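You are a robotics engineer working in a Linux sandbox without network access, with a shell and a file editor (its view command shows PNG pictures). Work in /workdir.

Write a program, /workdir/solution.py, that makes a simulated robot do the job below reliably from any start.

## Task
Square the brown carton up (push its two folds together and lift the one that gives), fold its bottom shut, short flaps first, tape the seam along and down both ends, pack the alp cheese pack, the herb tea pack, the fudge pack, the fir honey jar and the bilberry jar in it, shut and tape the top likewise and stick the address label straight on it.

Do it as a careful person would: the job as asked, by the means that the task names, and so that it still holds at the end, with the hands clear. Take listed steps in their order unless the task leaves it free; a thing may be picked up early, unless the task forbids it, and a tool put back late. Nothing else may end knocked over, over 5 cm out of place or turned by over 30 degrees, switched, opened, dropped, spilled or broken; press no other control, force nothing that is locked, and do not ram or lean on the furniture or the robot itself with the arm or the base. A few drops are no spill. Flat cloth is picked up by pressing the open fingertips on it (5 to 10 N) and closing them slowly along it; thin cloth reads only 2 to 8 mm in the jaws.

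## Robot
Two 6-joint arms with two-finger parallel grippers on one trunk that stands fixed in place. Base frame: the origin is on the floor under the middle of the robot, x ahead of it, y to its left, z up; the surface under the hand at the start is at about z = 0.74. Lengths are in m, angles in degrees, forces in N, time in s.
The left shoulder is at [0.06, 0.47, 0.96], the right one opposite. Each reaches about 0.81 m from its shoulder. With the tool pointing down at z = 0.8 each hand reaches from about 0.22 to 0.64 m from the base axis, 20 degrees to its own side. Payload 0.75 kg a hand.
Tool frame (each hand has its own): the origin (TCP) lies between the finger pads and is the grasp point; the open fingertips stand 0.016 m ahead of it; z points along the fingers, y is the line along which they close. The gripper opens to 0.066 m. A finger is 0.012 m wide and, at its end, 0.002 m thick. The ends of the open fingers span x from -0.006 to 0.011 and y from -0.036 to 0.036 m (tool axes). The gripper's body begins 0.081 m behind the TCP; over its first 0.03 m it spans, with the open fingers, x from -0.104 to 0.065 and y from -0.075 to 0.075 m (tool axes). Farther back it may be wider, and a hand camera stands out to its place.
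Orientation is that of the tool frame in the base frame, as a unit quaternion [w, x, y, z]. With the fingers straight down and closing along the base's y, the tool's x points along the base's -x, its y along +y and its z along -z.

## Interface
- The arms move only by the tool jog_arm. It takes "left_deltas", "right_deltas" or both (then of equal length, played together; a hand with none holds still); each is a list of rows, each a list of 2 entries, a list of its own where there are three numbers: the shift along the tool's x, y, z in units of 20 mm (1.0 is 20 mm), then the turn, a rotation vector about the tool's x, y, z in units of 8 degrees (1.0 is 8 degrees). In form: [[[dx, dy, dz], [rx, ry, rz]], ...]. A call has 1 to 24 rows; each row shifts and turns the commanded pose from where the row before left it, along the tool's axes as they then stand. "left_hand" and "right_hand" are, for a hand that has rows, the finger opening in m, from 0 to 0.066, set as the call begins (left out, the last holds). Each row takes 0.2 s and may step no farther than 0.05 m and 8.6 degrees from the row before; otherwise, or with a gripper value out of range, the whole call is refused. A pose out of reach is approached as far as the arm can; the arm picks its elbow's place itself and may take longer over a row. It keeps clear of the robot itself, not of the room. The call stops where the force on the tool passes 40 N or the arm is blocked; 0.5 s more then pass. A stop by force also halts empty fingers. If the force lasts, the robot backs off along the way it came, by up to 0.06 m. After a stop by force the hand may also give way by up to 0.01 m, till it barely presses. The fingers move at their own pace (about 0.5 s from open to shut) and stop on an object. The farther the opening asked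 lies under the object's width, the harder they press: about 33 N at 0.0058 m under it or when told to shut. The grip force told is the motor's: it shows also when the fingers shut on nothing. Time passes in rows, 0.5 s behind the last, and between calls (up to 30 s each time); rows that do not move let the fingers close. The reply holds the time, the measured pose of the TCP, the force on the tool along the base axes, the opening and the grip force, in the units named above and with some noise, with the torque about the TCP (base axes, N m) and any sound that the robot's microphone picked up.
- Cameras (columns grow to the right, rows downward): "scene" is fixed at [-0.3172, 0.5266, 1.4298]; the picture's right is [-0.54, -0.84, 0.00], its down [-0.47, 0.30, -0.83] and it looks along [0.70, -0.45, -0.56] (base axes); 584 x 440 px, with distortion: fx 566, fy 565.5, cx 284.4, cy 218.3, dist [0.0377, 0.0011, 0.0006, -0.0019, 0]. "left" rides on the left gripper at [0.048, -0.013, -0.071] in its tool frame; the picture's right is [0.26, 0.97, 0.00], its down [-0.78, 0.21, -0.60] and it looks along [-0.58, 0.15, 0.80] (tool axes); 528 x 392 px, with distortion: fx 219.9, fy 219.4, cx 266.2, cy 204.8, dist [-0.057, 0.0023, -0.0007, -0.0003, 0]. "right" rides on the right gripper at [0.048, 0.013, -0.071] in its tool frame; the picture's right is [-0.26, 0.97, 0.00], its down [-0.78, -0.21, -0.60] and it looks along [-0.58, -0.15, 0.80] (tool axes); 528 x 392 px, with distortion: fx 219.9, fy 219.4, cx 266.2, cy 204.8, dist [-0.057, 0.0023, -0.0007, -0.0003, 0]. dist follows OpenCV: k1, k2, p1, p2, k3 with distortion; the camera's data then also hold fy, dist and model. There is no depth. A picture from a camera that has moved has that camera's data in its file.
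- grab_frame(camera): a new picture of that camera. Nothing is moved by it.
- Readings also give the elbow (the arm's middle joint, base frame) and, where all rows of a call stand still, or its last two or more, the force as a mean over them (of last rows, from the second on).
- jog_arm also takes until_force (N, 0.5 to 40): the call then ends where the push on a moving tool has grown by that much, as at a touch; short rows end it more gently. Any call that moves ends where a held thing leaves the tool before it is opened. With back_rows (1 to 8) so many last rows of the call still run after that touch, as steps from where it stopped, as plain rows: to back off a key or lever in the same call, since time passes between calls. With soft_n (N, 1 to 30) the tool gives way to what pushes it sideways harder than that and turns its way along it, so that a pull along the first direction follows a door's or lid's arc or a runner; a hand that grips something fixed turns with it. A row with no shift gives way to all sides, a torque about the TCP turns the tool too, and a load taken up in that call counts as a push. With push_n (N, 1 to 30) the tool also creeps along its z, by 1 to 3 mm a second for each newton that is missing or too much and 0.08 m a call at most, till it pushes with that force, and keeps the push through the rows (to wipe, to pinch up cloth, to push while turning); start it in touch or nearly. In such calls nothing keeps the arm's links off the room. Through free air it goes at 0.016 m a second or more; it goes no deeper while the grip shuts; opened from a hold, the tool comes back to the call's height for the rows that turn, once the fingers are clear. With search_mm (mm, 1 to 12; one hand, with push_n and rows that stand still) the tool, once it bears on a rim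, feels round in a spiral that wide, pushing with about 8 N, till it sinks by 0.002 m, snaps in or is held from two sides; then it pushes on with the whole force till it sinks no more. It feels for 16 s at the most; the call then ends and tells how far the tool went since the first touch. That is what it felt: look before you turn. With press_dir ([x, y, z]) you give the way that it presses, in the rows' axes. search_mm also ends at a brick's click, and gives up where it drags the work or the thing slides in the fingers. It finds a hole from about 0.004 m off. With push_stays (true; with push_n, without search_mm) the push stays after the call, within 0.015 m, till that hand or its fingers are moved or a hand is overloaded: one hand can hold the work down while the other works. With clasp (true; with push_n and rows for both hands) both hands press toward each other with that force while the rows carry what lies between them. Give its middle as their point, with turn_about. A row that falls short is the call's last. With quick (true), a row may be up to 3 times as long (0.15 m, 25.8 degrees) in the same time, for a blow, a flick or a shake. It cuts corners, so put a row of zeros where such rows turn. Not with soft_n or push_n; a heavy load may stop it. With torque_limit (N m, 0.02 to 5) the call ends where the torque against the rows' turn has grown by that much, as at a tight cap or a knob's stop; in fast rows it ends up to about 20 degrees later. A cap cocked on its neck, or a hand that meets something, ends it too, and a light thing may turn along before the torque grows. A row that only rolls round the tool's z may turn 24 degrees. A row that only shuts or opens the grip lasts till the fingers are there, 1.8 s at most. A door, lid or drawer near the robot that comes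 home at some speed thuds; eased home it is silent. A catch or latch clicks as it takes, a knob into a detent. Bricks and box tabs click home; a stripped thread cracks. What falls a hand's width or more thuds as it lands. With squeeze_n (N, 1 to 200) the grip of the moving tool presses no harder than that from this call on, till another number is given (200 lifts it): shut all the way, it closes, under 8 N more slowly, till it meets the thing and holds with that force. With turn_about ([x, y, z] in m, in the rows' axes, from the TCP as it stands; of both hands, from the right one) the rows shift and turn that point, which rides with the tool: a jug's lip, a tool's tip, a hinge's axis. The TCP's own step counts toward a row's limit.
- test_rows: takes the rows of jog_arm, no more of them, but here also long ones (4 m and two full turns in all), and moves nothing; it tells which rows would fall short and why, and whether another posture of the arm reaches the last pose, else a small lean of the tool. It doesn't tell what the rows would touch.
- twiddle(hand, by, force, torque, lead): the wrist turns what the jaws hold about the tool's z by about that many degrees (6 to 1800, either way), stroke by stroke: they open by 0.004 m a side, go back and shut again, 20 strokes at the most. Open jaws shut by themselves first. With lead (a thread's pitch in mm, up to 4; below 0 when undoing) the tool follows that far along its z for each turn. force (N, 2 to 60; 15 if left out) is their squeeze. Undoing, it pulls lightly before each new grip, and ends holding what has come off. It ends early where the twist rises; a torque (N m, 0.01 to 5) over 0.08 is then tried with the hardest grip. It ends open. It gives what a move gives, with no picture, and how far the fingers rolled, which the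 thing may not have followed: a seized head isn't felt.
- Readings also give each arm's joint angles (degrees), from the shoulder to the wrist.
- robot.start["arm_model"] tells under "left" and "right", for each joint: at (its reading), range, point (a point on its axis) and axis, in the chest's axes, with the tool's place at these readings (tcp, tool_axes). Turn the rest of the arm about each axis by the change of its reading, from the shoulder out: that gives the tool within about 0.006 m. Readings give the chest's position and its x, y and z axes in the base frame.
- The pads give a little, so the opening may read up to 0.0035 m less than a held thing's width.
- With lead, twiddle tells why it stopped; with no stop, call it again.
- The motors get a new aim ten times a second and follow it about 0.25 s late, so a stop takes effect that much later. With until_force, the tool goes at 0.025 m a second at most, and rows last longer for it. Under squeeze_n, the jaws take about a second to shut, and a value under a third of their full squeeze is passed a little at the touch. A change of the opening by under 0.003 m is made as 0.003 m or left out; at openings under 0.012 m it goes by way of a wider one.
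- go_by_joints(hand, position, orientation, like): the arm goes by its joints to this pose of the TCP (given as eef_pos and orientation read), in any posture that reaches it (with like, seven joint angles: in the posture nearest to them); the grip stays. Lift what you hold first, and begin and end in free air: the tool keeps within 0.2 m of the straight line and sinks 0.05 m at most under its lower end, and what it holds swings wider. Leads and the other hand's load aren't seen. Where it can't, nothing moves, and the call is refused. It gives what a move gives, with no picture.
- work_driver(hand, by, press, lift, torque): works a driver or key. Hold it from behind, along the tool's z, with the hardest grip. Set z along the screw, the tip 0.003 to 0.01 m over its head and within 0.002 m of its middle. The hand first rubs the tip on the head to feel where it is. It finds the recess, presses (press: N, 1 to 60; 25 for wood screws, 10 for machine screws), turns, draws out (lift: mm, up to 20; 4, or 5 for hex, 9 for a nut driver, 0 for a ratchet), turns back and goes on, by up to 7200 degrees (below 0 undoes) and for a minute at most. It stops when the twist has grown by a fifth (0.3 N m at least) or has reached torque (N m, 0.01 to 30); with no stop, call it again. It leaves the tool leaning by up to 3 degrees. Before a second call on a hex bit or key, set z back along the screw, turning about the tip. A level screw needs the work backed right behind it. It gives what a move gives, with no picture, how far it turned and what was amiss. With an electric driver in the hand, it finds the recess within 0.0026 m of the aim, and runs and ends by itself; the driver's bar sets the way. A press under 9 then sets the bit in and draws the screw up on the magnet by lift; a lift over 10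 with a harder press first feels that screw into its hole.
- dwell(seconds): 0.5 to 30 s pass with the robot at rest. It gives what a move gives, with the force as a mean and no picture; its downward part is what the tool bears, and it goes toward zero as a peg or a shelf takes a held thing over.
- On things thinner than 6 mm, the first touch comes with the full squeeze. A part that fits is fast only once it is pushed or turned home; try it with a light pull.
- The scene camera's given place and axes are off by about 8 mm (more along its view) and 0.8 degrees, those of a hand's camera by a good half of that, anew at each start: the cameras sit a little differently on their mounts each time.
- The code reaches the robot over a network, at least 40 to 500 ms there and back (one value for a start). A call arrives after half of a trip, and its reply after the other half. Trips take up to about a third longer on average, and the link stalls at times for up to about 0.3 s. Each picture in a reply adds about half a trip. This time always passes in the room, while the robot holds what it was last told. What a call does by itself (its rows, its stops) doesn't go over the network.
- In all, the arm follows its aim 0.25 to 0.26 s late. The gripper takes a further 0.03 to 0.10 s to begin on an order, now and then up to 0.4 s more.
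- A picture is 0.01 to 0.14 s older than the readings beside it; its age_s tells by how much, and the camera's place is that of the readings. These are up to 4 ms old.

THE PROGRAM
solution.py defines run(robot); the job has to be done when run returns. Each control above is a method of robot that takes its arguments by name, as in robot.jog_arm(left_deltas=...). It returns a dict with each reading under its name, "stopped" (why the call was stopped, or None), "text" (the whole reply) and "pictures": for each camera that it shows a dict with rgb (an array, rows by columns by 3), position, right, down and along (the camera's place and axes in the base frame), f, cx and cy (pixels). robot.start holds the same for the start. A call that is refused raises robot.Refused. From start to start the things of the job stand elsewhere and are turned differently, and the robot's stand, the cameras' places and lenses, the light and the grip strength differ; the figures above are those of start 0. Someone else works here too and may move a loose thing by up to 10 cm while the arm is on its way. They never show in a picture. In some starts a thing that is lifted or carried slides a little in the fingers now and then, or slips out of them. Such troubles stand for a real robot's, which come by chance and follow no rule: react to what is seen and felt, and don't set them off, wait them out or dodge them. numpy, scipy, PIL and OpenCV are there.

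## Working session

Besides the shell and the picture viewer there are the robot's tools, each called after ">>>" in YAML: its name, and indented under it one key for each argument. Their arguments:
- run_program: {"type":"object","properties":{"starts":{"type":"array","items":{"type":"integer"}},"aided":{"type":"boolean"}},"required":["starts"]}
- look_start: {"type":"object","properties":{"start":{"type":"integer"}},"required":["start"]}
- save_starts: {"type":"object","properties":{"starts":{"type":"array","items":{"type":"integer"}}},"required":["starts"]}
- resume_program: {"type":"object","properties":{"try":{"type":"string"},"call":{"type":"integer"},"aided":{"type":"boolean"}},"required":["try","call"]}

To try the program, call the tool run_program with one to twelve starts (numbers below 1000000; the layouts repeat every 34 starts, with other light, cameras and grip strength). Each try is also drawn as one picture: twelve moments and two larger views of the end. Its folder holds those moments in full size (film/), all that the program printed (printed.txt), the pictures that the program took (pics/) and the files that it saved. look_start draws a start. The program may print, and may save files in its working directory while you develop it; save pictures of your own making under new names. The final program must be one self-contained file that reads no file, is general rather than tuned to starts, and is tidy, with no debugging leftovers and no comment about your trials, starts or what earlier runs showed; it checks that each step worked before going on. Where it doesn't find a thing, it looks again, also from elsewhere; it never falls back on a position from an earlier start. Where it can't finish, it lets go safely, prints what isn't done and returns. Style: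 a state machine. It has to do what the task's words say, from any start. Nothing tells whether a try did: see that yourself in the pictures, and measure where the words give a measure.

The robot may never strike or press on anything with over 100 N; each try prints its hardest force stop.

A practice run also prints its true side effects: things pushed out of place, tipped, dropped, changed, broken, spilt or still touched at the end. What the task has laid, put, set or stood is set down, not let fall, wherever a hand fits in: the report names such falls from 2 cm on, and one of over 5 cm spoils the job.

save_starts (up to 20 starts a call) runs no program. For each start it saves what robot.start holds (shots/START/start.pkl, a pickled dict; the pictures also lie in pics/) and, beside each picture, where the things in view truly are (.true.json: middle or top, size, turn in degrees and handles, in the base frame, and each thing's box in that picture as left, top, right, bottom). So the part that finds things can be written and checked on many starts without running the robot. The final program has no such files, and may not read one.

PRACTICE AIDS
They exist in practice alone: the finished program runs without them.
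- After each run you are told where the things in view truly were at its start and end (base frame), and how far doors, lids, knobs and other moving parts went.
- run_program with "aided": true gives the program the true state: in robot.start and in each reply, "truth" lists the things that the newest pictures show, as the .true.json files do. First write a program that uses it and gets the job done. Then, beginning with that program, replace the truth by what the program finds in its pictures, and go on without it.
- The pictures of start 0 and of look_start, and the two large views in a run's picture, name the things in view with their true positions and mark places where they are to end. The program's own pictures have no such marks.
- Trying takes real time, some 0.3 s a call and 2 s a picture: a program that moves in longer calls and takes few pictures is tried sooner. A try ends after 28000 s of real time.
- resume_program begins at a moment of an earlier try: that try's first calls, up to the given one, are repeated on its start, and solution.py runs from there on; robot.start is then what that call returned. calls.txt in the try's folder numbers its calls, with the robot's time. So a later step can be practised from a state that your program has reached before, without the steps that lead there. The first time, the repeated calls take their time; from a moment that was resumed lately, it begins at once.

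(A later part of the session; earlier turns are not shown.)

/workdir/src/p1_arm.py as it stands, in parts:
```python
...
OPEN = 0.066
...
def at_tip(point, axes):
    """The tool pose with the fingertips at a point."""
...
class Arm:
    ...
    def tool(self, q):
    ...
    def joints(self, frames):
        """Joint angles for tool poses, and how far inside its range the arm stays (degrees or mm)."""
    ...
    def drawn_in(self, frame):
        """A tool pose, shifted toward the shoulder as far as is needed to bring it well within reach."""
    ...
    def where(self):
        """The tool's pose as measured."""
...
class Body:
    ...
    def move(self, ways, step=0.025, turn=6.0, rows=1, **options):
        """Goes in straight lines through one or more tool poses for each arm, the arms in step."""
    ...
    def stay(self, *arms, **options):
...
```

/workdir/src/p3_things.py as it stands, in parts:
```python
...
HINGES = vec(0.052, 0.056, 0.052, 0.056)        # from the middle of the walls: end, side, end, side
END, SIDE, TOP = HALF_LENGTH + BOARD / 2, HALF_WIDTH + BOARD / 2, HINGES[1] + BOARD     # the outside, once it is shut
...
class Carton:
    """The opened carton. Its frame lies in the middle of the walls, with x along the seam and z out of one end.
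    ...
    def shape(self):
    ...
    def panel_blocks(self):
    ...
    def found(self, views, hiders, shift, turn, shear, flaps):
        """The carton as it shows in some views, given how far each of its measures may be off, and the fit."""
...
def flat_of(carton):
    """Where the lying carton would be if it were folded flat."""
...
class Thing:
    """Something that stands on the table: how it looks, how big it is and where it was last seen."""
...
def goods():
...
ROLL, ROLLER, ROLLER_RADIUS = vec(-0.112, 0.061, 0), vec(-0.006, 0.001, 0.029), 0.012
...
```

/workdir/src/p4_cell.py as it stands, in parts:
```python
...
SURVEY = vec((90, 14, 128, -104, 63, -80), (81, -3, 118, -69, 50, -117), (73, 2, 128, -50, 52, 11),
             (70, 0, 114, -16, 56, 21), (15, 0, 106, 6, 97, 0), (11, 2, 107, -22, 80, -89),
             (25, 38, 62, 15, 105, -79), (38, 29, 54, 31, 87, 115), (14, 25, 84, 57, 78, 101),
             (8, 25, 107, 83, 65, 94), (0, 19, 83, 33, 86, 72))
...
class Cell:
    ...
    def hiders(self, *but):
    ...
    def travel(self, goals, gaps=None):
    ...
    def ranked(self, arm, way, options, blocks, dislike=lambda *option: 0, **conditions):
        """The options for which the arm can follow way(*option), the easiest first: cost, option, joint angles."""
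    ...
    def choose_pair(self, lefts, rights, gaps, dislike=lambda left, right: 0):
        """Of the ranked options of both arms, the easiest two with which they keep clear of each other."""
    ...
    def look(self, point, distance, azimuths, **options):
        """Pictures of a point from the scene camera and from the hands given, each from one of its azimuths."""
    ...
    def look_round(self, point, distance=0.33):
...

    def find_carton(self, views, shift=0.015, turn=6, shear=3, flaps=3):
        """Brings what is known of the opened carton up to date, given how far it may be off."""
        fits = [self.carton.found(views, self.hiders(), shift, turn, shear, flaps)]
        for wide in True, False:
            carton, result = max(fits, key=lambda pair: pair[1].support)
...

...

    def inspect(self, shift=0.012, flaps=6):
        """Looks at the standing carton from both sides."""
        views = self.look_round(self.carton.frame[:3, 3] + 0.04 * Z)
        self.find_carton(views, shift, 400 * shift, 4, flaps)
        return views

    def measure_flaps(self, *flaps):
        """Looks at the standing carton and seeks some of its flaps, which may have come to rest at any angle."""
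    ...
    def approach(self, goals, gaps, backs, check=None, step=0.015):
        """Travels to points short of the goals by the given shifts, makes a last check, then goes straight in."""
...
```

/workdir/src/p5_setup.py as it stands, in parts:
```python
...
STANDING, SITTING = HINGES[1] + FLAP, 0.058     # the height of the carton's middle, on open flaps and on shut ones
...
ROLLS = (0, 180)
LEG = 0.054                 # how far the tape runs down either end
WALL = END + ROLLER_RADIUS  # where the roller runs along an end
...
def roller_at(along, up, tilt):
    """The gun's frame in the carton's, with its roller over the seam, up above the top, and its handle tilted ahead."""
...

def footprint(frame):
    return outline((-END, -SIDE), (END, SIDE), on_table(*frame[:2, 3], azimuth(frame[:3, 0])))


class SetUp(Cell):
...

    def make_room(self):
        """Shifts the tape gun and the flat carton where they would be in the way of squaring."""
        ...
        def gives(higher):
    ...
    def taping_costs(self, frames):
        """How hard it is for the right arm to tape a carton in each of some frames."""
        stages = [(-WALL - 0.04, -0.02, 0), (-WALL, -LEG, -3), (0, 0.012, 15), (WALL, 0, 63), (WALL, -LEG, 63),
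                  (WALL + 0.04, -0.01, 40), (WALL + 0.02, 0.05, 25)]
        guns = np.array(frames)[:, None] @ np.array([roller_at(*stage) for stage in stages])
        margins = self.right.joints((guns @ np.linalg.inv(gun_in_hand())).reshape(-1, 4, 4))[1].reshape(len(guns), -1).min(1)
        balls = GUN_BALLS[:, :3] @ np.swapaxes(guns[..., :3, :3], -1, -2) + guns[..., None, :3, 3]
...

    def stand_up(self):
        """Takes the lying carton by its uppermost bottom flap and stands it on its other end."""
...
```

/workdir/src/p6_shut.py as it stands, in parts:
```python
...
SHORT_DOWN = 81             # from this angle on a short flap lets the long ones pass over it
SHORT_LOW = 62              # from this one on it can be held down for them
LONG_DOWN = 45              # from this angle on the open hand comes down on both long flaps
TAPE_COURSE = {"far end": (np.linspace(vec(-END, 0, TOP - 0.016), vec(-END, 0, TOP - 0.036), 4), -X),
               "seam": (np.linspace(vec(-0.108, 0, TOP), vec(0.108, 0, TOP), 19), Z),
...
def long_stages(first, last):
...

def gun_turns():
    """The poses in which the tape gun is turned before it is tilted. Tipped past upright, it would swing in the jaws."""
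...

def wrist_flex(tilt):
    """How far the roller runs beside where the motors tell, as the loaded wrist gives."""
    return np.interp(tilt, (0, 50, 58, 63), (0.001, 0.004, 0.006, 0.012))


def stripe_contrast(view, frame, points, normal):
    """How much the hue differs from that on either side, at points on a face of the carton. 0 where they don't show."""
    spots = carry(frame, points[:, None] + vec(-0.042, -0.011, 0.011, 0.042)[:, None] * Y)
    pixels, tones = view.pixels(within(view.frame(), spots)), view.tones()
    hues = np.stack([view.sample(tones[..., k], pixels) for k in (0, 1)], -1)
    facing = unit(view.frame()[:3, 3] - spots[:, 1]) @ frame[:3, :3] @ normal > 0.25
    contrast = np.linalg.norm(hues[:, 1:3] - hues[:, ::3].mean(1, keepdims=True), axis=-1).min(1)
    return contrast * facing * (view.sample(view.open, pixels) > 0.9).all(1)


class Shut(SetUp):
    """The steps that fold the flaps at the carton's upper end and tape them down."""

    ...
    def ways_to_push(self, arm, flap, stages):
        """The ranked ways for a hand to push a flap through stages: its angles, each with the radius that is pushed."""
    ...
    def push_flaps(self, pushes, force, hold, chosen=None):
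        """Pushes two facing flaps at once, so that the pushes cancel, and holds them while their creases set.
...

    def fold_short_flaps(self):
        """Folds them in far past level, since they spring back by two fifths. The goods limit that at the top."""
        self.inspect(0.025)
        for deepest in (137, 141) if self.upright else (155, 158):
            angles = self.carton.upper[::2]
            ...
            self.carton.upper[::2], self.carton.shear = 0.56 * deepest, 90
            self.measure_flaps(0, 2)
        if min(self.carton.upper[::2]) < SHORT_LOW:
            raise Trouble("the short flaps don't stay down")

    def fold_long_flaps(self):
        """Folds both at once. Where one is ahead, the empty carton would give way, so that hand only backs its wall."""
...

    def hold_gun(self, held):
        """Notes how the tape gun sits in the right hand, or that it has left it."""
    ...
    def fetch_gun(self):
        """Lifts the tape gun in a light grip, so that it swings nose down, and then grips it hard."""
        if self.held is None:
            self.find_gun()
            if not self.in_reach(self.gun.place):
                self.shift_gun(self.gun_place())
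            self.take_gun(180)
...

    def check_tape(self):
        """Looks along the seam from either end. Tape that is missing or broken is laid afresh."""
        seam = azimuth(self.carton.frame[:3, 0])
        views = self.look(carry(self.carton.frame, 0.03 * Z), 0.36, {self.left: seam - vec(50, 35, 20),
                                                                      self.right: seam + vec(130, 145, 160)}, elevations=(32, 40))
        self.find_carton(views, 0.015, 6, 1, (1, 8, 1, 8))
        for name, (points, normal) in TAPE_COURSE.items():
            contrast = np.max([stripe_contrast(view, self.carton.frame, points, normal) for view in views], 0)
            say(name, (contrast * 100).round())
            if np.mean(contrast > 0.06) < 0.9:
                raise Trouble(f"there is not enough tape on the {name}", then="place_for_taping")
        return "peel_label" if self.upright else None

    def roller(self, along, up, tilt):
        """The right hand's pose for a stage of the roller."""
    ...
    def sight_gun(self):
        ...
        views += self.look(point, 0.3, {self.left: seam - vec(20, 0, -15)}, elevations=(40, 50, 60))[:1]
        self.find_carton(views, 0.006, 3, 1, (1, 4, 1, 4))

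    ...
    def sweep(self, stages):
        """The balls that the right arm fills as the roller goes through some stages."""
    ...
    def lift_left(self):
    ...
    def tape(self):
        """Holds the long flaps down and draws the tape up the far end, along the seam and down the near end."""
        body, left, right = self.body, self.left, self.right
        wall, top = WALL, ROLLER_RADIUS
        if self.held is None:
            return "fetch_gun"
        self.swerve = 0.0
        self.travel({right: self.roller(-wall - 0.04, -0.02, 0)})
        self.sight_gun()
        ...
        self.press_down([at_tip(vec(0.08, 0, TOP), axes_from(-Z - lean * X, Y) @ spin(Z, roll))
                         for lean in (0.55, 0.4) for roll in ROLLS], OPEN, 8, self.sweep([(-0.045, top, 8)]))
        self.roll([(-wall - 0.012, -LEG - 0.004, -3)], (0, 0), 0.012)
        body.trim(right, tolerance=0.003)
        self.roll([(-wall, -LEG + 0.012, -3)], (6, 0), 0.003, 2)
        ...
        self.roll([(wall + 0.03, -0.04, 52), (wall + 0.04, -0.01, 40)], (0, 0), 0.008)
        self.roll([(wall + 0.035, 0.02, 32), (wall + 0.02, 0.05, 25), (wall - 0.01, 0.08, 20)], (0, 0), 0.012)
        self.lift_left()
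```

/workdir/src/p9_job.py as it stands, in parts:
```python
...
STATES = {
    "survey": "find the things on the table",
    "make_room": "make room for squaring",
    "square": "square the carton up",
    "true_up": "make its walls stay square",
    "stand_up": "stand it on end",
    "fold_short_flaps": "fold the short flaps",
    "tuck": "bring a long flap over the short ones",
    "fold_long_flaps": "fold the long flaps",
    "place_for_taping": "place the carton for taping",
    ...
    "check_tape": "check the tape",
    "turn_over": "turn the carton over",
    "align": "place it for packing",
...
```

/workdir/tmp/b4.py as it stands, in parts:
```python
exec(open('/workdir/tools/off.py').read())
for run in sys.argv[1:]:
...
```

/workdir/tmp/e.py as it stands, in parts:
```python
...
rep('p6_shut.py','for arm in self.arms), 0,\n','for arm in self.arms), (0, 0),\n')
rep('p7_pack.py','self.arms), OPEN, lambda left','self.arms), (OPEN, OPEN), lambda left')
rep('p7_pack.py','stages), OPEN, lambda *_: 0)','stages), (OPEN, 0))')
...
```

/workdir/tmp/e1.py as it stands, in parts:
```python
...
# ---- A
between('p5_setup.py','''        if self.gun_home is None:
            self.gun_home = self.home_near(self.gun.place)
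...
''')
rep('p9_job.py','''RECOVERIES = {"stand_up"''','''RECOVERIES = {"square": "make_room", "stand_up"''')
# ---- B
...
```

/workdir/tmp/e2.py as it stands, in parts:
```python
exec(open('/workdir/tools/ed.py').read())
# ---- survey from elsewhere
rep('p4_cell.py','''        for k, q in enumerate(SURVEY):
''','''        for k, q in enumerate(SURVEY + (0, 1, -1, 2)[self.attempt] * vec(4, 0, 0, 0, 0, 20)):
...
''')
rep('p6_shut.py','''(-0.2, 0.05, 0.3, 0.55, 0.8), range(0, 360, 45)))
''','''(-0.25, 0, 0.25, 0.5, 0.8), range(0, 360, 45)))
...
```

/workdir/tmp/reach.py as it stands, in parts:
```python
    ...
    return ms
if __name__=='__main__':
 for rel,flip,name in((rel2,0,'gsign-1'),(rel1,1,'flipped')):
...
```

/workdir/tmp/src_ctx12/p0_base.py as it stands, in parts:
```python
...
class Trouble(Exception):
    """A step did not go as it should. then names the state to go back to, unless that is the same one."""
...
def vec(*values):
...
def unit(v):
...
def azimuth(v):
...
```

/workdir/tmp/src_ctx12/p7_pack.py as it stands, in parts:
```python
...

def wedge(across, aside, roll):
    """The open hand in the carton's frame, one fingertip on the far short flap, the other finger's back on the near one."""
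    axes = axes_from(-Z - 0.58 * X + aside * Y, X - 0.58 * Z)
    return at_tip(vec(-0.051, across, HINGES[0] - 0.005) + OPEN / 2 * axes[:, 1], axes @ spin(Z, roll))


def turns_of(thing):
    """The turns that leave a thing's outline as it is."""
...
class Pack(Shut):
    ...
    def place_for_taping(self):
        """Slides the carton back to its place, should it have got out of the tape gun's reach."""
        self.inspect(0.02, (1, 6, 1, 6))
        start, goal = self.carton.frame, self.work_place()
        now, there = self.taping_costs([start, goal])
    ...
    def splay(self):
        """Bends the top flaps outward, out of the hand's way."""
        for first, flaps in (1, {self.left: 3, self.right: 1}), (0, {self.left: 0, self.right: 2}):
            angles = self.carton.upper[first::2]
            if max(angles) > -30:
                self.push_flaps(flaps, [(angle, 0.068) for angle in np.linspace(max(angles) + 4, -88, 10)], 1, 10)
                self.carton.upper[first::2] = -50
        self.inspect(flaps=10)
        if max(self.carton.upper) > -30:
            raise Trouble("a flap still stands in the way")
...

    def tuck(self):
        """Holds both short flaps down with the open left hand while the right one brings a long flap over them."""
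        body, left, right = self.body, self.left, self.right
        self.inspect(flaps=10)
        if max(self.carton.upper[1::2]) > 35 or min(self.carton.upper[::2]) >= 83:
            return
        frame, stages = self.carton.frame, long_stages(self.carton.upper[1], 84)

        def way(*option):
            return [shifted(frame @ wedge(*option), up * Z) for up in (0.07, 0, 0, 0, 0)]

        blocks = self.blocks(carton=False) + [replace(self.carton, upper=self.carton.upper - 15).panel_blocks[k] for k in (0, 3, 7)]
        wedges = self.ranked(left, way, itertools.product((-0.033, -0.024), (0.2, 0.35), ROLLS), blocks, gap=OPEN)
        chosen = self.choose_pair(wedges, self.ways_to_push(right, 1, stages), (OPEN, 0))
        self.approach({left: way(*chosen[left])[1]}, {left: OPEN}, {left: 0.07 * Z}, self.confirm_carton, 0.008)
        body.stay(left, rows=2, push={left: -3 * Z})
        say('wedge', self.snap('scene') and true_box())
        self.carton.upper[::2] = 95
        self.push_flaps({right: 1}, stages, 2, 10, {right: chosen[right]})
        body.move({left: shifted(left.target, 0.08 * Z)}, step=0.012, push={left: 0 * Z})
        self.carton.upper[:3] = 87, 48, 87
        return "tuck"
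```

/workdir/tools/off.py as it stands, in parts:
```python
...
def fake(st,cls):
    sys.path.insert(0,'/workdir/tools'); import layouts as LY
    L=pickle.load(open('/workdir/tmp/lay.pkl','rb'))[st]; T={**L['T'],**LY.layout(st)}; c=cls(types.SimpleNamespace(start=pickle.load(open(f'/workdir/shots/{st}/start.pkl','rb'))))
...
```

```bash
cd /workdir; cat > tmp/e3.py <<'EOF'
exec(open('/workdir/tools/ed.py').read())
between('p6_shut.py','''    def fold_long_flaps(self):''','''    def hold_gun''','''    def tuck(self):
        """Holds both short flaps down with the open left hand while the right one brings a long flap over them."""
        body, left, right = self.body, self.left, self.right
        frame, stages = self.carton.frame, long_stages(self.carton.upper[1], 84)

        def way(*option):
            return [shifted(frame @ wedge(*option), up * Z) for up in (0.07, 0, 0, 0, 0)]

        blocks = self.blocks(carton=False) + [replace(self.carton, upper=self.carton.upper - 15).panel_blocks[k] for k in (0, 3, 7)]
        wedges = self.ranked(left, way, itertools.product((-0.033, -0.024), (0.2, 0.35), ROLLS), blocks, gap=OPEN)
        chosen = self.choose_pair(wedges, self.ways_to_push(right, 1, stages), (OPEN, 0))
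        self.approach({left: way(*chosen[left])[1]}, {left: OPEN}, {left: 0.07 * Z}, self.confirm_carton, 0.008)
        body.stay(left, rows=2, push={left: -3 * Z})
        self.carton.upper[::2] = 95
        self.push_flaps({right: (1, stages)}, 2, 10, {right: chosen[right]})
        body.move({left: shifted(left.target, 0.08 * Z)}, step=0.012, push={left: 0 * Z})
        self.carton.upper[:3] = 87, 48, 87

    def push_long_flaps(self):
        """Folds both at once. Where one is ahead, the empty carton would give way, so that hand only backs its wall."""
        least, flaps = min(self.carton.upper[1::2]), {self.left: 3, self.right: 1}
        folded = [flap for flap in (1, 3) if self.upright or self.carton.upper[flap] < least + 12]
        self.push_flaps({arm: (flap, long_stages(least, 91) if flap in folded else [(0, -0.012)] * 10)
                         for arm, flap in flaps.items()}, 7 if len(folded) == 2 else 2, 12)
        self.carton.upper[folded] = SPRUNG

    def fold_long_flaps(self):
        self.measure_flaps(1, 3)
        if max(self.carton.upper[1::2]) < LONG_OVER and (self.attempt or min(self.carton.upper[::2]) < SHORT_DOWN):
            self.tuck()
            self.measure_flaps(1, 3)
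            if self.carton.upper[1] < LONG_OVER:
                raise Trouble("the long flap does not stay over the short ones", then="fold_short_flaps")
        for _ in range(3):
            if min(self.carton.upper[1::2]) < LONG_DOWN:
                self.push_long_flaps()
                self.measure_flaps(1, 3)
            if max(self.carton.upper[1::2]) < LONG_OVER:
                break
        if min(self.carton.upper[1::2]) < LONG_DOWN:
            raise Trouble("the long flaps don't stay down")
        self.carton.upper[::2] = 89

''')
rep('p6_shut.py','''LONG_DOWN = 45 ''','''LONG_OVER = 35              # from this angle on a long flap keeps the short ones down
LONG_DOWN = 45 ''')
rep('p6_shut.py','''TAPE_COURSE = ''','''SPRUNG = 52                 # where the long flaps spring back to
SHUT = vec(89, SPRUNG, 89, SPRUNG), np.full(4, 90.0)        # the flaps before and after they are taped
TAPE_COURSE = ''')
between('p7_pack.py','''
    def tuck(self):''',None,'')
between('p7_pack.py','def wedge(','def turns_of','')
rep('p6_shut.py','''def gun_turns():''','''def wedge(across, aside, roll):
    """The open hand in the carton's frame, one fingertip on the far short flap, the other finger's back on the near one."""
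    axes = axes_from(-Z - 0.58 * X + aside * Y, X - 0.58 * Z)
    return at_tip(vec(-0.051, across, HINGES[0] - 0.005) + OPEN / 2 * axes[:, 1], axes @ spin(Z, roll))


def gun_turns():''')
rep('p9_job.py','''    "tuck": "bring a long flap over the short ones",
''','')
rep('p7_pack.py','''                self.push_flaps(flaps, [(angle, 0.068) for angle in np.linspace(max(angles) + 4, -88, 10)], 1, 10)
                self.carton.upper[first::2] = -50
        self.inspect(flaps=10)
''','''                stages = [(angle, 0.068) for angle in np.linspace(max(angles) + 4, -88, 10)]
                self.push_flaps({arm: (flap, stages) for arm, flap in flaps.items()}, 1, 10)
                self.carton.upper[first::2] = -46
        self.measure_flaps(0, 1, 2, 3)
''')
rep('p7_pack.py','''        """Bends the top flaps outward, out of the hand's way."""
''','''        """Bends the top flaps outward, out of the hand's way."""
        if self.attempt:
            self.measure_flaps(0, 1, 2, 3)
''')
rep('p6_shut.py','''        self.inspect(0.025)
        for deepest''','''        self.measure_flaps(0, 2)
        for deepest''')
# alternatives for the flaps
between('p4_cell.py','''    def find_carton(self''','''        for wide in''','''    def find_carton(self, views, shift=0.015, turn=6, shear=3, flaps=3, uppers=()):
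        """Brings what is known of the opened carton up to date, given how far it may be off and how its flaps may stand."""
        guesses = [replace(self.carton, upper=upper) for upper in uppers] or [self.carton]
        fits = [guess.found(views, self.hiders(), shift, turn, shear, flaps) for guess in guesses]
''')
rep('p4_cell.py','''    def inspect(self, shift=0.012, flaps=6):''','''    def inspect(self, shift=0.012, flaps=6, uppers=()):''')
rep('p4_cell.py','''400 * shift, 4, flaps)''','''400 * shift, 4, flaps, uppers)''')
rep('p7_pack.py','''        self.inspect(0.02, (1, 6, 1, 6))
        start, goal''','''        self.inspect(0.02, (1, 6, 1, 6), SHUT)
        start, goal''')
rep('p6_shut.py','''self.find_carton(views, 0.006, 3, 1, (1, 4, 1, 4))''','''self.find_carton(views, 0.006, 3, 1, (1, 4, 1, 4), SHUT if self.attempt else ())''')
# ---- C
between('p6_shut.py','def stripe_contrast','class Shut','''def stripe_contrast(view, frame, points, normal):
    """How much the hue differs from that on either side, at points on a face of the carton. NaN where they don't show."""
    across = vec(-0.042, -0.011, 0.011, 0.042) + vec(-0.008, 0, 0.008)[:, None]
    spots = carry(frame, points[:, None, None] + across[..., None] * Y)
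    pixels, tones = view.pixels(within(view.frame(), spots)), view.tones()
    hues = np.stack([view.sample(tones[..., k], pixels) for k in (0, 1)], -1)
    facing = unit(view.frame()[:3, 3] - spots[:, 1, 1]) @ frame[:3, :3] @ normal > 0.3
    contrast = np.linalg.norm(hues[:, :, 1:3] - hues[:, :, ::3].mean(2, keepdims=True), axis=-1).min(2).max(1)
    return np.where(facing & (view.sample(view.open, pixels) > 0.9).all((1, 2)), contrast, np.nan)


''')
between('p6_shut.py','''    def check_tape(self):''','''        return "peel_label"''','''    def check_tape(self):
        """Looks at the seam and at both ends. Tape that is missing or broken is laid afresh."""
        views = self.inspect(0.02, (1, 6, 1, 6), SHUT)
        frame = self.carton.frame
        for arm, flap in (self.left, 0), (self.right, 2):
            outward = self.carton.outward(flap)
            views += self.look(frame[:3, 3] + END * outward + 0.035 * Z, 0.21,
                               {arm: azimuth(outward) - vec(48, 35, 20, 0)}, elevations=(28, 38))[:1]
        for name, (points, normal) in TAPE_COURSE.items():
            contrast = np.fmax.reduce([stripe_contrast(view, frame, points, normal) for view in views])
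            say(name, (contrast * 100).round())
            if np.mean(contrast < 0.06) > 0.1:
                raise Trouble(f"there is not enough tape on the {name}", then="place_for_taping")
''')
# ---- tear off after trouble
rep('p6_shut.py','''        self.roll([(-wall - 0.012, -LEG - 0.004, -3)], (0, 0), 0.012)
''','''        try:
            self.lay_tape()
        except Trouble:
            self.tear_off()
            raise
        self.lift_left()

    def tear_off(self):
        """Takes the tape gun up and away while the left hand still holds the carton, which cuts the tape."""
        right = self.right
        outward = unit((carry(right.where, right.push_point) - self.carton.frame[:3, 3]) * (1, 1, 0))
        self.body.move({right: [right.drawn_in(shifted(right.where, 0.015 * outward + up * Z)) for up in (0.015, 0.07, 0.13)]},
                       step=0.012, push={right: 0 * Z})

    def lay_tape(self):
        body, right, wall, top = self.body, self.right, WALL, ROLLER_RADIUS
        self.roll([(-wall - 0.012, -LEG - 0.004, -3)], (0, 0), 0.012)
''')
rep('p6_shut.py','''(wall - 0.01, 0.08, 20)], (0, 0), 0.012)
        self.lift_left()
''','''(wall - 0.01, 0.08, 20)], (0, 0), 0.012)
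''')
rep('p6_shut.py','''        body, left, right = self.body, self.left, self.right
        wall, top = WALL, ROLLER_RADIUS
        if self.held is None:
            return "fetch_gun"
        self.swerve = 0.0
        self.travel({right: self.roller(-wall - 0.04, -0.02, 0)})''','''        if self.held is None:
            return "fetch_gun"
        self.swerve = 0.0
        self.travel({self.right: self.roller(-WALL - 0.04, -0.02, 0)})''')
rep('p6_shut.py','self.sweep([(-0.045, top, 8)])','self.sweep([(-0.045, ROLLER_RADIUS, 8)])')
# ---- F
between('p6_shut.py','def wrist_flex','def stripe_contrast','')
rep('p5_setup.py','def footprint(frame):','''def wrist_flex(tilt):
    """How far the roller runs beside where the motors tell, as the loaded wrist gives."""
    return np.interp(tilt, (0, 50, 58, 63), (0.001, 0.004, 0.006, 0.012))


def footprint(frame):''')
rep('p5_setup.py','''        stages = [(-WALL - 0.04, -0.02, 0), (-WALL, -LEG, -3), (0, 0.012, 15), (WALL, 0, 63), (WALL, -LEG, 63),
                  (WALL + 0.04, -0.01, 40), (WALL + 0.02, 0.05, 25)]
        guns = np.array(frames)[:, None] @ np.array([roller_at(*stage) for stage in stages])
''','''        stages = [(-WALL - 0.04, -0.02, 0), (-WALL, -LEG, -3), (0, 0.012, 15), (0.152, 0.012, 58), (WALL, -0.012, 63),
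                  (WALL, -LEG, 63), (WALL + 0.04, -0.01, 40), (WALL + 0.02, 0.05, 25)]
        guns = np.array(frames)[:, None] @ np.array([shifted(roller_at(*stage), -1.8 * wrist_flex(stage[2]) * Y) for stage in stages])
''')
EOF
python3 tmp/e3.py
cat > tools/dry.py <<'EOF'
"""dry.py starts... : the whole job with perfect tracking and no perception, to find planning failures"""
import sys; sys.path.insert(0,'/workdir/tools')
exec(open('/workdir/tools/off.py').read())
import traceback
QUIET=os.environ.get('V') is None
_say=say
def say(*a):
    if not QUIET: _say(*a)
true_box=wall=lambda *a:''; true_gun=true_thing=true_label=lambda *a:''
class Refused(Exception): pass
def dry(st,jitter=0):
    c=fake(st,Job); b=c.body; c.robot=types.SimpleNamespace(Refused=Refused); rng=np.random.default_rng(st+100*jitter); notes=[]; c.gun_home=None
    c.minm=99
    def send(states,options):
        for arm,rows in states.items():
            m=arm.joints(arm.tool(rows[:,:6]))[1].min(); c.minm=min(c.minm,m)
            arm.sent,arm.aim,arm.drift,arm.push=np.split(rows[-1],[6,12,18]); arm.read=arm.aim.copy()
        b.reply['time']+=0.2*len(rows)+0.6
    b.send=send; b.reply=dict(time=0); b.force=lambda arm:np.zeros(3); b.feel=lambda d,*a:{arm:-0.004*Z for arm in d}
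    for a in c.arms: a.read=a.aim=SURVEY[-1].copy(); a.sent=a.aim.copy()
    def opening(arm):
        if arm.gap>0: return arm.gap
        if c.state in('pick','put') and arm is c.left: return 2*c.goods[c.packed].high[1]
        return 0.02 if arm is c.right else 0.003
    b.opening=opening; c.snap=lambda *n:[None]*len(n); c.confirm=lambda *a:None
    def find_lying():
        centre=c.carton.frame[:3,3] if c.carton else on_table(*c.flat)[:3,3]; c.look_round(centre,0.36)
        if c.carton: c.carton=Carton(c.carton.frame,91); c.flat=flat_of(c.carton)
    c.find_lying=find_lying
    def find_carton(*a,**k):
        if jitter and c.moved: c.carton.frame=pose(c.carton.frame[:3,3]+(*rng.normal(0,0.004,2),0),spin(Z,rng.normal(0,1.5))@c.carton.frame[:3,:3])
        c.moved=False
    c.find_carton=find_carton; c.moved=False
    def flap_angle(s,views,flap,angles):
        if flap%2==0 and c.state=='fold_short_flaps' and not c.upright and s.upper[flap]>60 and jitter%2: return 76
        return s.upper[flap]
    Carton.flap_angle=flap_angle; Thing.find=lambda s,*a:True
    globals()['fit']=lambda views,model,colour,start,*a,**k:Fit(vec(*start),0,0.9,99)
    globals()['stripe_contrast']=lambda v,f,p,n:np.ones(len(p))
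    def round_edge(stages,force,passed):
        for s in stages:
            c.roll([s],force,rest=0)
            if s[0]>0.148 or s[0]<0 and s[1]>0.01: return
    c.round_edge=round_edge
    _roll=c.roll
    def roll(stages,*a,**k):
        c.swerve=-0.8*wrist_flex(stages[-1][2]); return _roll(stages,*a,**k)
    c.roll=roll
    c.state='make_room'; t0=time.process_time()
    while c.state!='done':
        s=c.state; c.minm=99; c.moved=s in('stand_up','turn_over','fold_long_flaps','splay'); say('##',s)
        try: nxt=getattr(c,s)()
        except Trouble as e:
            notes.append(f"FAIL {s}{int(c.upright)}/{c.packed}: {e} {[f.name for f in traceback.extract_tb(e.__traceback__)][2:5]}"); break
        if c.minm<1: notes.append(f'{s}{int(c.upright)} m{c.minm:.0f}')
        if s=='place_for_taping': f=c.carton.frame; notes.append(f"({f[0,3]*100:.0f},{f[1,3]*100:.0f},{azimuth(f[:3,0]):.0f} c{c.taping_costs([f])[0]:.1f})")
        order=[*STATES,'done']; c.state=nxt or order[order.index(s)+1]
    print(st,f'{time.process_time()-t0:.0f}s',*notes,*c.missing,flush=True); return c
if __name__=='__main__':
    for st in sys.argv[1:]: dry(int(st),int(os.environ.get('J',0)))
EOF
time python3 tools/dry.py 4
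```

```text
4 23s fold_short_flaps0 m-3 (35,-5,155 c0.0) (37,0,155 c0.0)
real	0m23.875s
user	0m23.589s
sys	0m0.275s
```

```bash
cd /workdir; cat > tools/dryall.sh <<'EOF'
#!/bin/bash
cd /workdir; export OMP_NUM_THREADS=1 OPENBLAS_NUM_THREADS=1; L=${@:-$(seq 0 33)}
echo $L | tr ' ' '\n' | xargs -P2 -n3 python3 tools/dry.py 2>&1 | sort -n > tmp/dry.txt; cat tmp/dry.txt
EOF
time bash tools/dryall.sh
```

```text
0 22s square0 m-1 fold_short_flaps0 m-3 (35,-5,155 c0.0) (37,0,155 c0.0)
1 23s fold_short_flaps0 m-3 (35,-5,155 c0.0) (37,0,155 c0.0) tape gun
2 25s fold_short_flaps0 m-3 (35,-5,155 c0.0) (37,0,155 c0.0) tape gun
3 11s fold_short_flaps0 m-3 (35,-5,155 c0.0) FAIL pick1/0: the left arm has no way to get there ['choose', 'ranked'] tape gun
4 22s fold_short_flaps0 m-3 (35,-5,155 c0.0) (37,0,155 c0.0)
5 24s (35,-1,155 c0.0) (37,0,155 c0.0) tape gun
6 28s fold_short_flaps0 m-3 (35,-5,155 c0.0) (37,0,155 c0.0) tape gun
7 24s fold_short_flaps0 m-3 (35,-5,155 c0.0) (37,0,155 c0.0)
8 19s fold_short_flaps0 m-3 (35,-5,155 c0.0) put1 m-5 FAIL pick1/2: the left arm has no way to get there ['choose', 'ranked']
9 25s fold_short_flaps0 m-3 (35,-5,155 c0.0) pick1 m-1 (37,0,155 c0.0) tape gun
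10 27s fold_short_flaps0 m-3 (35,-5,155 c0.0) pick1 m-5 (37,0,155 c0.0) tape gun
11 23s fold_short_flaps0 m-3 (35,-5,155 c0.0) put1 m0 (37,-1,155 c0.0) tape gun
12 25s fold_short_flaps0 m-3 (35,-5,155 c0.0) (37,0,155 c0.0) tape gun
13 23s fold_short_flaps0 m-3 (35,-5,155 c0.0) (37,0,155 c0.0)
14 25s (33,-2,155 c0.0) (37,1,155 c0.0)
15 23s fold_short_flaps0 m-3 (35,-5,155 c0.0) (37,0,155 c0.0) tape gun
16 13s fold_short_flaps0 m-3 (35,-5,155 c0.0) pick1 m1 FAIL pick1/2: the left arm has no way to get there ['choose', 'ranked'] tape gun
17 24s fold_short_flaps0 m-3 (35,-5,155 c0.0) put1 m-2 (37,0,155 c0.0) tape gun
18 23s fold_short_flaps0 m-3 (35,-5,155 c0.0) (37,0,155 c0.0)
19 21s (40,-3,150 c0.0) put1 m-0 put1 m-3 pick1 m-2 put1 m-4 (41,-1,155 c0.0)
20 30s (33,0,160 c0.0) (37,2,160 c0.2)
21 23s fold_short_flaps0 m-3 (35,-5,155 c0.0) (37,0,155 c0.0)
22 25s fold_short_flaps0 m-3 (35,-5,155 c0.0) (37,0,155 c0.0) tape gun
23 23s fold_short_flaps0 m-3 (35,-5,155 c0.0) (37,0,155 c0.0) tape gun
24 24s fold_short_flaps0 m-3 (35,-5,155 c0.0) (37,0,155 c0.0) tape gun
25 24s (34,-3,155 c0.0) (37,0,155 c0.0)
26 24s fold_short_flaps0 m-3 (35,-5,155 c0.0) (37,0,155 c0.0)
27 13s fold_short_flaps0 m-3 (35,-5,155 c0.0) FAIL pick1/0: the left arm has no way to get there ['choose', 'ranked'] tape gun
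28 26s (35,-1,155 c0.0) (37,0,155 c0.0) tape gun
29 25s fold_short_flaps0 m-3 (35,-5,155 c0.0) (37,0,155 c0.0) tape gun
30 26s fold_short_flaps0 m-3 (35,-5,155 c0.0) put1 m1 (37,0,155 c0.0) tape gun
31 17s fold_short_flaps0 m-3 (35,-5,155 c0.0) FAIL pick1/2: the left arm has no way to get there ['choose', 'ranked'] tape gun
32 30s fold_short_flaps0 m-3 (35,-5,155 c0.0) (37,0,155 c0.0)
33 25s fold_short_flaps0 m-0 (35,-4,155 c0.0) (37,0,155 c0.0) tape gun
real	6m59.667s
user	13m5.350s
sys	0m5.771s
```

```bash
cd /workdir; cat > tmp/p1.py <<'EOF'
import sys; sys.argv=sys.argv[:1]; __name__='x'
exec(open('/workdir/tools/dry.py').read())
out={}
for st in (3,8,16,27,31):
    c=dry(st); out[st]=dict(frame=c.carton.frame,upper=c.carton.upper,packed=c.packed,places=[g.place for g in c.goods],gun=c.gun.place)
    print(c.carton.frame[:3,3],[(g.place*(100,100,1)).round() for g in c.goods],c.edge)
pickle.dump(out,open('/workdir/tmp/p1.pkl','wb'))
EOF
python3 tmp/p1.py; python3 - <<'EOF'
exec(open('/workdir/tools/off.py').read())
ims=[]
def poly(im,P,col,t=1): cv2.polylines(im,[np.int32([(int((0.6-y)*330),int((0.8-x)*330)) for x,y in P[:,:2]])],True,col,t,cv2.LINE_AA)
def box(b): return carry(b.frame,vec((1,1,-1),(1,-1,-1),(-1,-1,-1),(-1,1,-1))*b.half)
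D=pickle.load(open('/workdir/tmp/p1.pkl','rb'))
for st,d in D.items():
    c=fake(st,Job); im=np.full((240,400,3),255,np.uint8); k=Carton(d['frame'],90,d['upper'])
    for f in k.shape[4:8]: poly(im,np.array([f[0],f[0]+f[1],f[0]+f[1]+f[2],f[0]+f[2]]),(0,100,200))
    for i,t in enumerate(c.loose): poly(im,box(t.block),(0,0,255) if i==d['packed'] else (0,0,0))
    poly(im,box(Block(c.fixed[0].frame@pose(-0.105*Z+0*X),c.fixed[0].half*(1,1,0))),(200,0,0)); cv2.putText(im,str(st),(5,20),0,0.6,0); ims.append(im)
tiles(ims,3)
EOF
```

```text
3 10s fold_short_flaps0 m-3 (35,-5,155 c0.0) FAIL pick1/0: the left arm has no way to get there ['choose', 'ranked'] tape gun
[ 0.37  -0.02   0.798] [array([ 33.,  17., 174.]), array([39., 36., 97.]), array([ 65.,  15., 177.]), array([60., 25., 78.]), array([53., 28.,  0.])] 0.24000000000000005
8 17s fold_short_flaps0 m-3 (35,-5,155 c0.0) put1 m-5 FAIL pick1/2: the left arm has no way to get there ['choose', 'ranked']
[ 0.37  -0.01   0.798] [array([34., 34.,  3.]), array([ 58.,  15., -50.]), array([33., 19., 69.]), array([  23.,   19., -135.]), array([  43.,   22., -172.])] 0.19499999999999995
16 12s fold_short_flaps0 m-3 (35,-5,155 c0.0) pick1 m1 FAIL pick1/2: the left arm has no way to get there ['choose', 'ranked'] tape gun
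[0.37  0.    0.798] [array([41., 29., 88.]), array([ 51.,  21., -87.]), array([  62.,   19., -109.]), array([60., 35., -4.]), array([ 42.,  44., -85.])] 0.24000000000000005
27 12s fold_short_flaps0 m-3 (35,-5,155 c0.0) FAIL pick1/0: the left arm has no way to get there ['choose', 'ranked'] tape gun
[ 0.37  -0.03   0.798] [array([  24.,   16., -178.]), array([  35.,   18., -159.]), array([ 54.,  24., 147.]), array([ 49.,  34., -28.]), array([ 25.,  32., 175.])] 0.24000000000000005
31 16s fold_short_flaps0 m-3 (35,-5,155 c0.0) FAIL pick1/2: the left arm has no way to get there ['choose', 'ranked'] tape gun
[0.37  0.    0.798] [array([  58.,   32., -116.]), array([ 45.,  19., 124.]), array([65., 14., -7.]), array([  43.,   41., -169.]), array([ 40.,  32., -57.])] 0.24000000000000005
```

View /workdir/tmp/m.png

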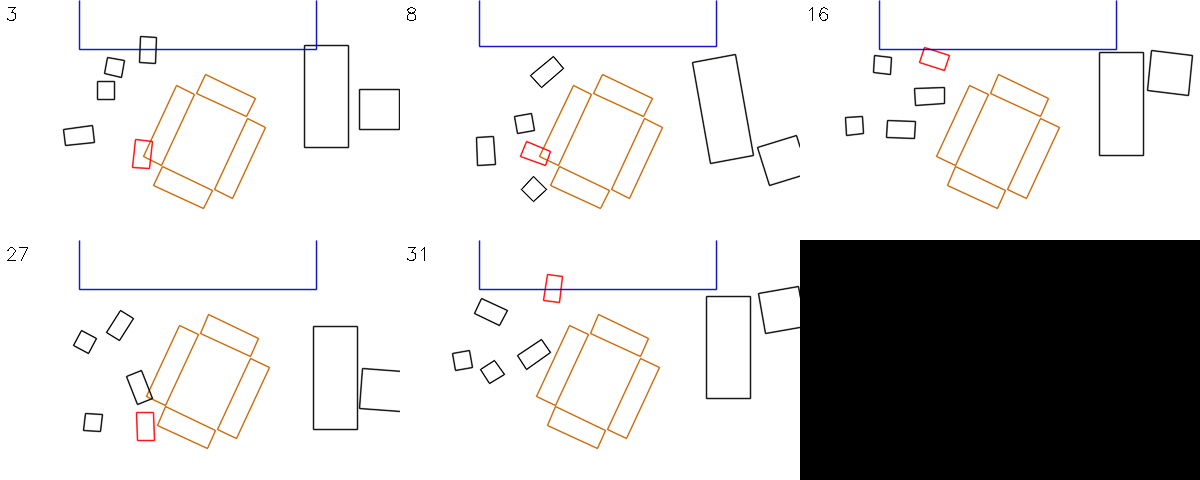

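```bash
cd /workdir; python3 - <<'EOF'
import pickle,glob,re
n=0
for f in sorted(glob.glob('runs/0[56]*/log.pkl')+glob.glob('runs/070*/log.pkl')):
    for e in pickle.load(open(f,'rb')):
        if e.get('text'):
            L=[l for l in e['text'].split('\n') if 'reach' in l]; n+=1
            if n<6: print(f,e['n'],L or e['text'][-200:])
print(n)
EOF
grep -h -i -m3 'reach' runs/070_start14/calls.txt runs/070_start14/printed.txt | cut -c1-250; grep -rhi 'out of reach' runs/*/printed.txt | sort | uniq -c | sort -rn | head -5 | cut -c1-400
cat > tmp/p2.py <<'EOF'
exec(open('/workdir/tools/off.py').read())
c=fake(4,Job); c.loose=[]; c.flat=None
for az in 150,155,160:
  print('az',az,' cols y=-3..4; each: taping cost / worst put cost')
  for x in 0.34,0.35,0.36,0.37:
    row=[]
    for y in (-0.03,-0.01,0,0.01,0.02,0.04):
        c.carton=Carton(on_table(x,y,az)@pose(SITTING*Z),upper=np.full(4,-46.)); w=[]
        for k,t in enumerate(c.goods):
            c.packed=k; best=9
            for tilt in (-24,-12,0,12,24):
                try: best=min(best,c.ways_in(t,tilt)[0][0])
                except Trouble: pass
            w.append(best)
        row.append(f'{c.taping_costs([c.carton.frame])[0]:.1f}/{max(w):.1f}({np.argmax(w)})')
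    print(x,*row)
c.carton=Carton(on_table(.36,0,155)@pose(SITTING*Z),upper=np.full(4,-46.))
for k,t in enumerate(c.goods):
    c.packed=k; row=[]
    for tilt in TILTS:
        try: r=c.ways_in(t,tilt)[0]; row.append(f'{tilt}:{r[0]:.1f}{r[1]}')
        except Trouble: pass
    print(t.name[:6],*row)
EOF
python3 tmp/p2.py | sed 's/, /,/g'
```

```text
runs/054_start8/log.pkl 41 ]
right_contact_force: [4.4, 0.6, -1.0]
right_moment: [0.01, 0.11, -0.04]
right_finger_gap: 0.055
right_finger_force: 0.1
right_joint angles: [9.6, 13.8, 0.0, 113.1, 1.8, 51.7, -175.0]
right_elbow: [0
runs/055_start4/log.pkl 103 t_contact_force: [2.0, 2.2, 1.1]
right_moment: [-0.05, 0.11, 0.02]
right_finger_gap: 0.0
right_finger_force: 25.8
right_joint angles: [43.2, 46.6, 0.0, 18.2, 1.7, 105.9, 74.0]
right_elbow: [0.249, -0.
runs/056_start4/log.pkl 159 ight_contact_force: [2.9, 2.2, 3.2]
right_moment: [0.59, -0.13, 0.05]
right_finger_gap: 0.0
right_finger_force: 25.7
right_joint angles: [59.5, 5.5, 0.0, 94.5, -19.9, 69.8, 15.4]
right_elbow: [0.1048,
runs/057_start19/log.pkl 112 ['left hand out of reach, approached as far as the arm can: row 10 (row 10: the arm would meet the other arm; short by 0.008 m and 0.0 degrees)']
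4
      3 While trying to tape the seam: a goal is out of reach.
      1 EXC Trouble('a pose was out of reach') [('drive', 1738), ('step', 1668), ('fold_short_flaps', 1602), ('push_flaps', 1587), ('move', 405), ('play', 373), ('send', 388)]
      1 EXC Trouble('a pose was out of reach') [('drive', 1666), ('step', 1596), ('fold_long_flaps', 1579), ('push_flaps', 1551), ('move', 405), ('play', 373), ('send', 388)]
      1 EXC Trouble('a pose was out of reach') [('drive', 1586), ('step', 1516), ('fold_bottom', 1499), ('fold_short_flaps', 1491), ('approach', 1174), ('travel', 1021), ('travel', 454), ('play', 373), ('send', 388)]
      1 EXC Trouble('a pose was out of reach') [('drive', 1548), ('step', 1478), ('make_room', 1315), ('take_gun', 1287), ('approach', 1171), ('travel', 1021), ('travel', 454), ('play', 373), ('send', 388)]
az 150  cols y=-3..4; each: taping cost / worst put cost
0.34 1.4/2.0(2) 2.3/1.4(2) 5.3/1.4(2) 9.3/1.3(2) 15.7/1.3(2) 34.1/1.3(2)
0.35 0.5/2.3(2) 1.2/1.5(2) 3.2/1.4(2) 7.3/1.4(2) 13.2/1.3(2) 30.8/1.3(2)
0.36 0.0/2.4(2) 0.6/1.6(2) 2.0/1.5(2) 5.7/1.4(2) 11.3/1.4(2) 28.2/1.3(2)
0.37 0.0/2.5(2) 0.4/2.0(2) 1.5/1.5(2) 4.8/1.4(2) 10.0/1.4(2) 26.2/1.3(2)
az 155  cols y=-3..4; each: taping cost / worst put cost
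0.34 1.7/1.9(2) 1.7/1.4(2) 1.7/1.4(2) 1.9/1.3(2) 2.3/1.3(2) 7.1/1.3(2)
0.35 1.0/2.2(2) 1.0/1.5(2) 1.0/1.4(2) 1.1/1.4(2) 1.4/1.3(2) 5.3/1.3(2)
0.36 0.3/2.3(2) 0.3/1.6(2) 0.3/1.4(2) 0.3/1.4(2) 0.6/1.3(2) 4.0/1.3(2)
0.37 0.0/2.5(2) 0.0/1.8(2) 0.0/1.5(2) 0.0/1.4(2) 0.2/1.4(2) 2.7/1.3(2)
az 160  cols y=-3..4; each: taping cost / worst put cost
0.34 2.2/1.7(2) 2.2/1.4(2) 2.2/1.4(2) 2.2/1.3(2) 2.2/1.3(2) 2.2/1.2(2)
0.35 1.6/2.2(2) 1.6/1.5(2) 1.6/1.4(2) 1.6/1.3(2) 1.6/1.3(2) 1.6/1.3(2)
0.36 0.8/2.3(2) 0.8/1.5(2) 0.8/1.4(2) 0.8/1.4(2) 0.8/1.3(2) 0.9/1.3(2)
0.37 0.2/2.4(2) 0.2/1.7(2) 0.2/1.5(2) 0.2/1.4(2) 0.2/1.4(2) 1.3/1.3(2)
alp ch -36:0.6(180,12) -30:0.6(180,12) -24:0.5(180,6) -18:0.4(180,6) -12:0.7(180,6) -6:2.9(180,-6) 6:2.9(0,6) 12:0.7(0,-6) 18:0.5(0,-6) 24:0.5(0,-6) 30:0.7(0,-12) 36:0.6(0,-12)
herb t -36:1.9(180,6) -30:1.5(180,12) -24:0.9(180,12) -18:0.8(180,12) -12:0.7(180,12) -6:0.7(180,12) 0:0.7(180,12) 6:0.7(0,-12) 12:0.7(0,-12) 18:3.2(0,-6)
fudge  -30:3.0(0,-6) -24:2.2(0,-6) -18:1.6(0,-6) -12:1.4(0,-6) -6:1.5(0,-6) 0:2.7(0,6) 6:1.5(180,6) 12:1.9(180,6)
fir ho -36:0.6(105,0) -30:0.5(105,0) -24:0.5(120,0) -18:0.8(105,6) -12:1.0(90,12) 12:1.0(270,-12) 18:0.8(285,-6) 24:1.1(300,-12) 30:1.3(315,0) 36:1.5(315,-6)
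bilber -36:1.2(75,-6) -30:1.0(60,-6) -24:1.0(75,-6) -18:1.1(75,-6) -12:1.3(75,-6) -6:1.3(90,-6) 0:1.3(90,-6) 6:1.3(270,6) 12:1.3(255,6) 18:1.1(255,6) 24:1.3(240,6) 30:2.1(225,0) 36:2.3(225,6)
```

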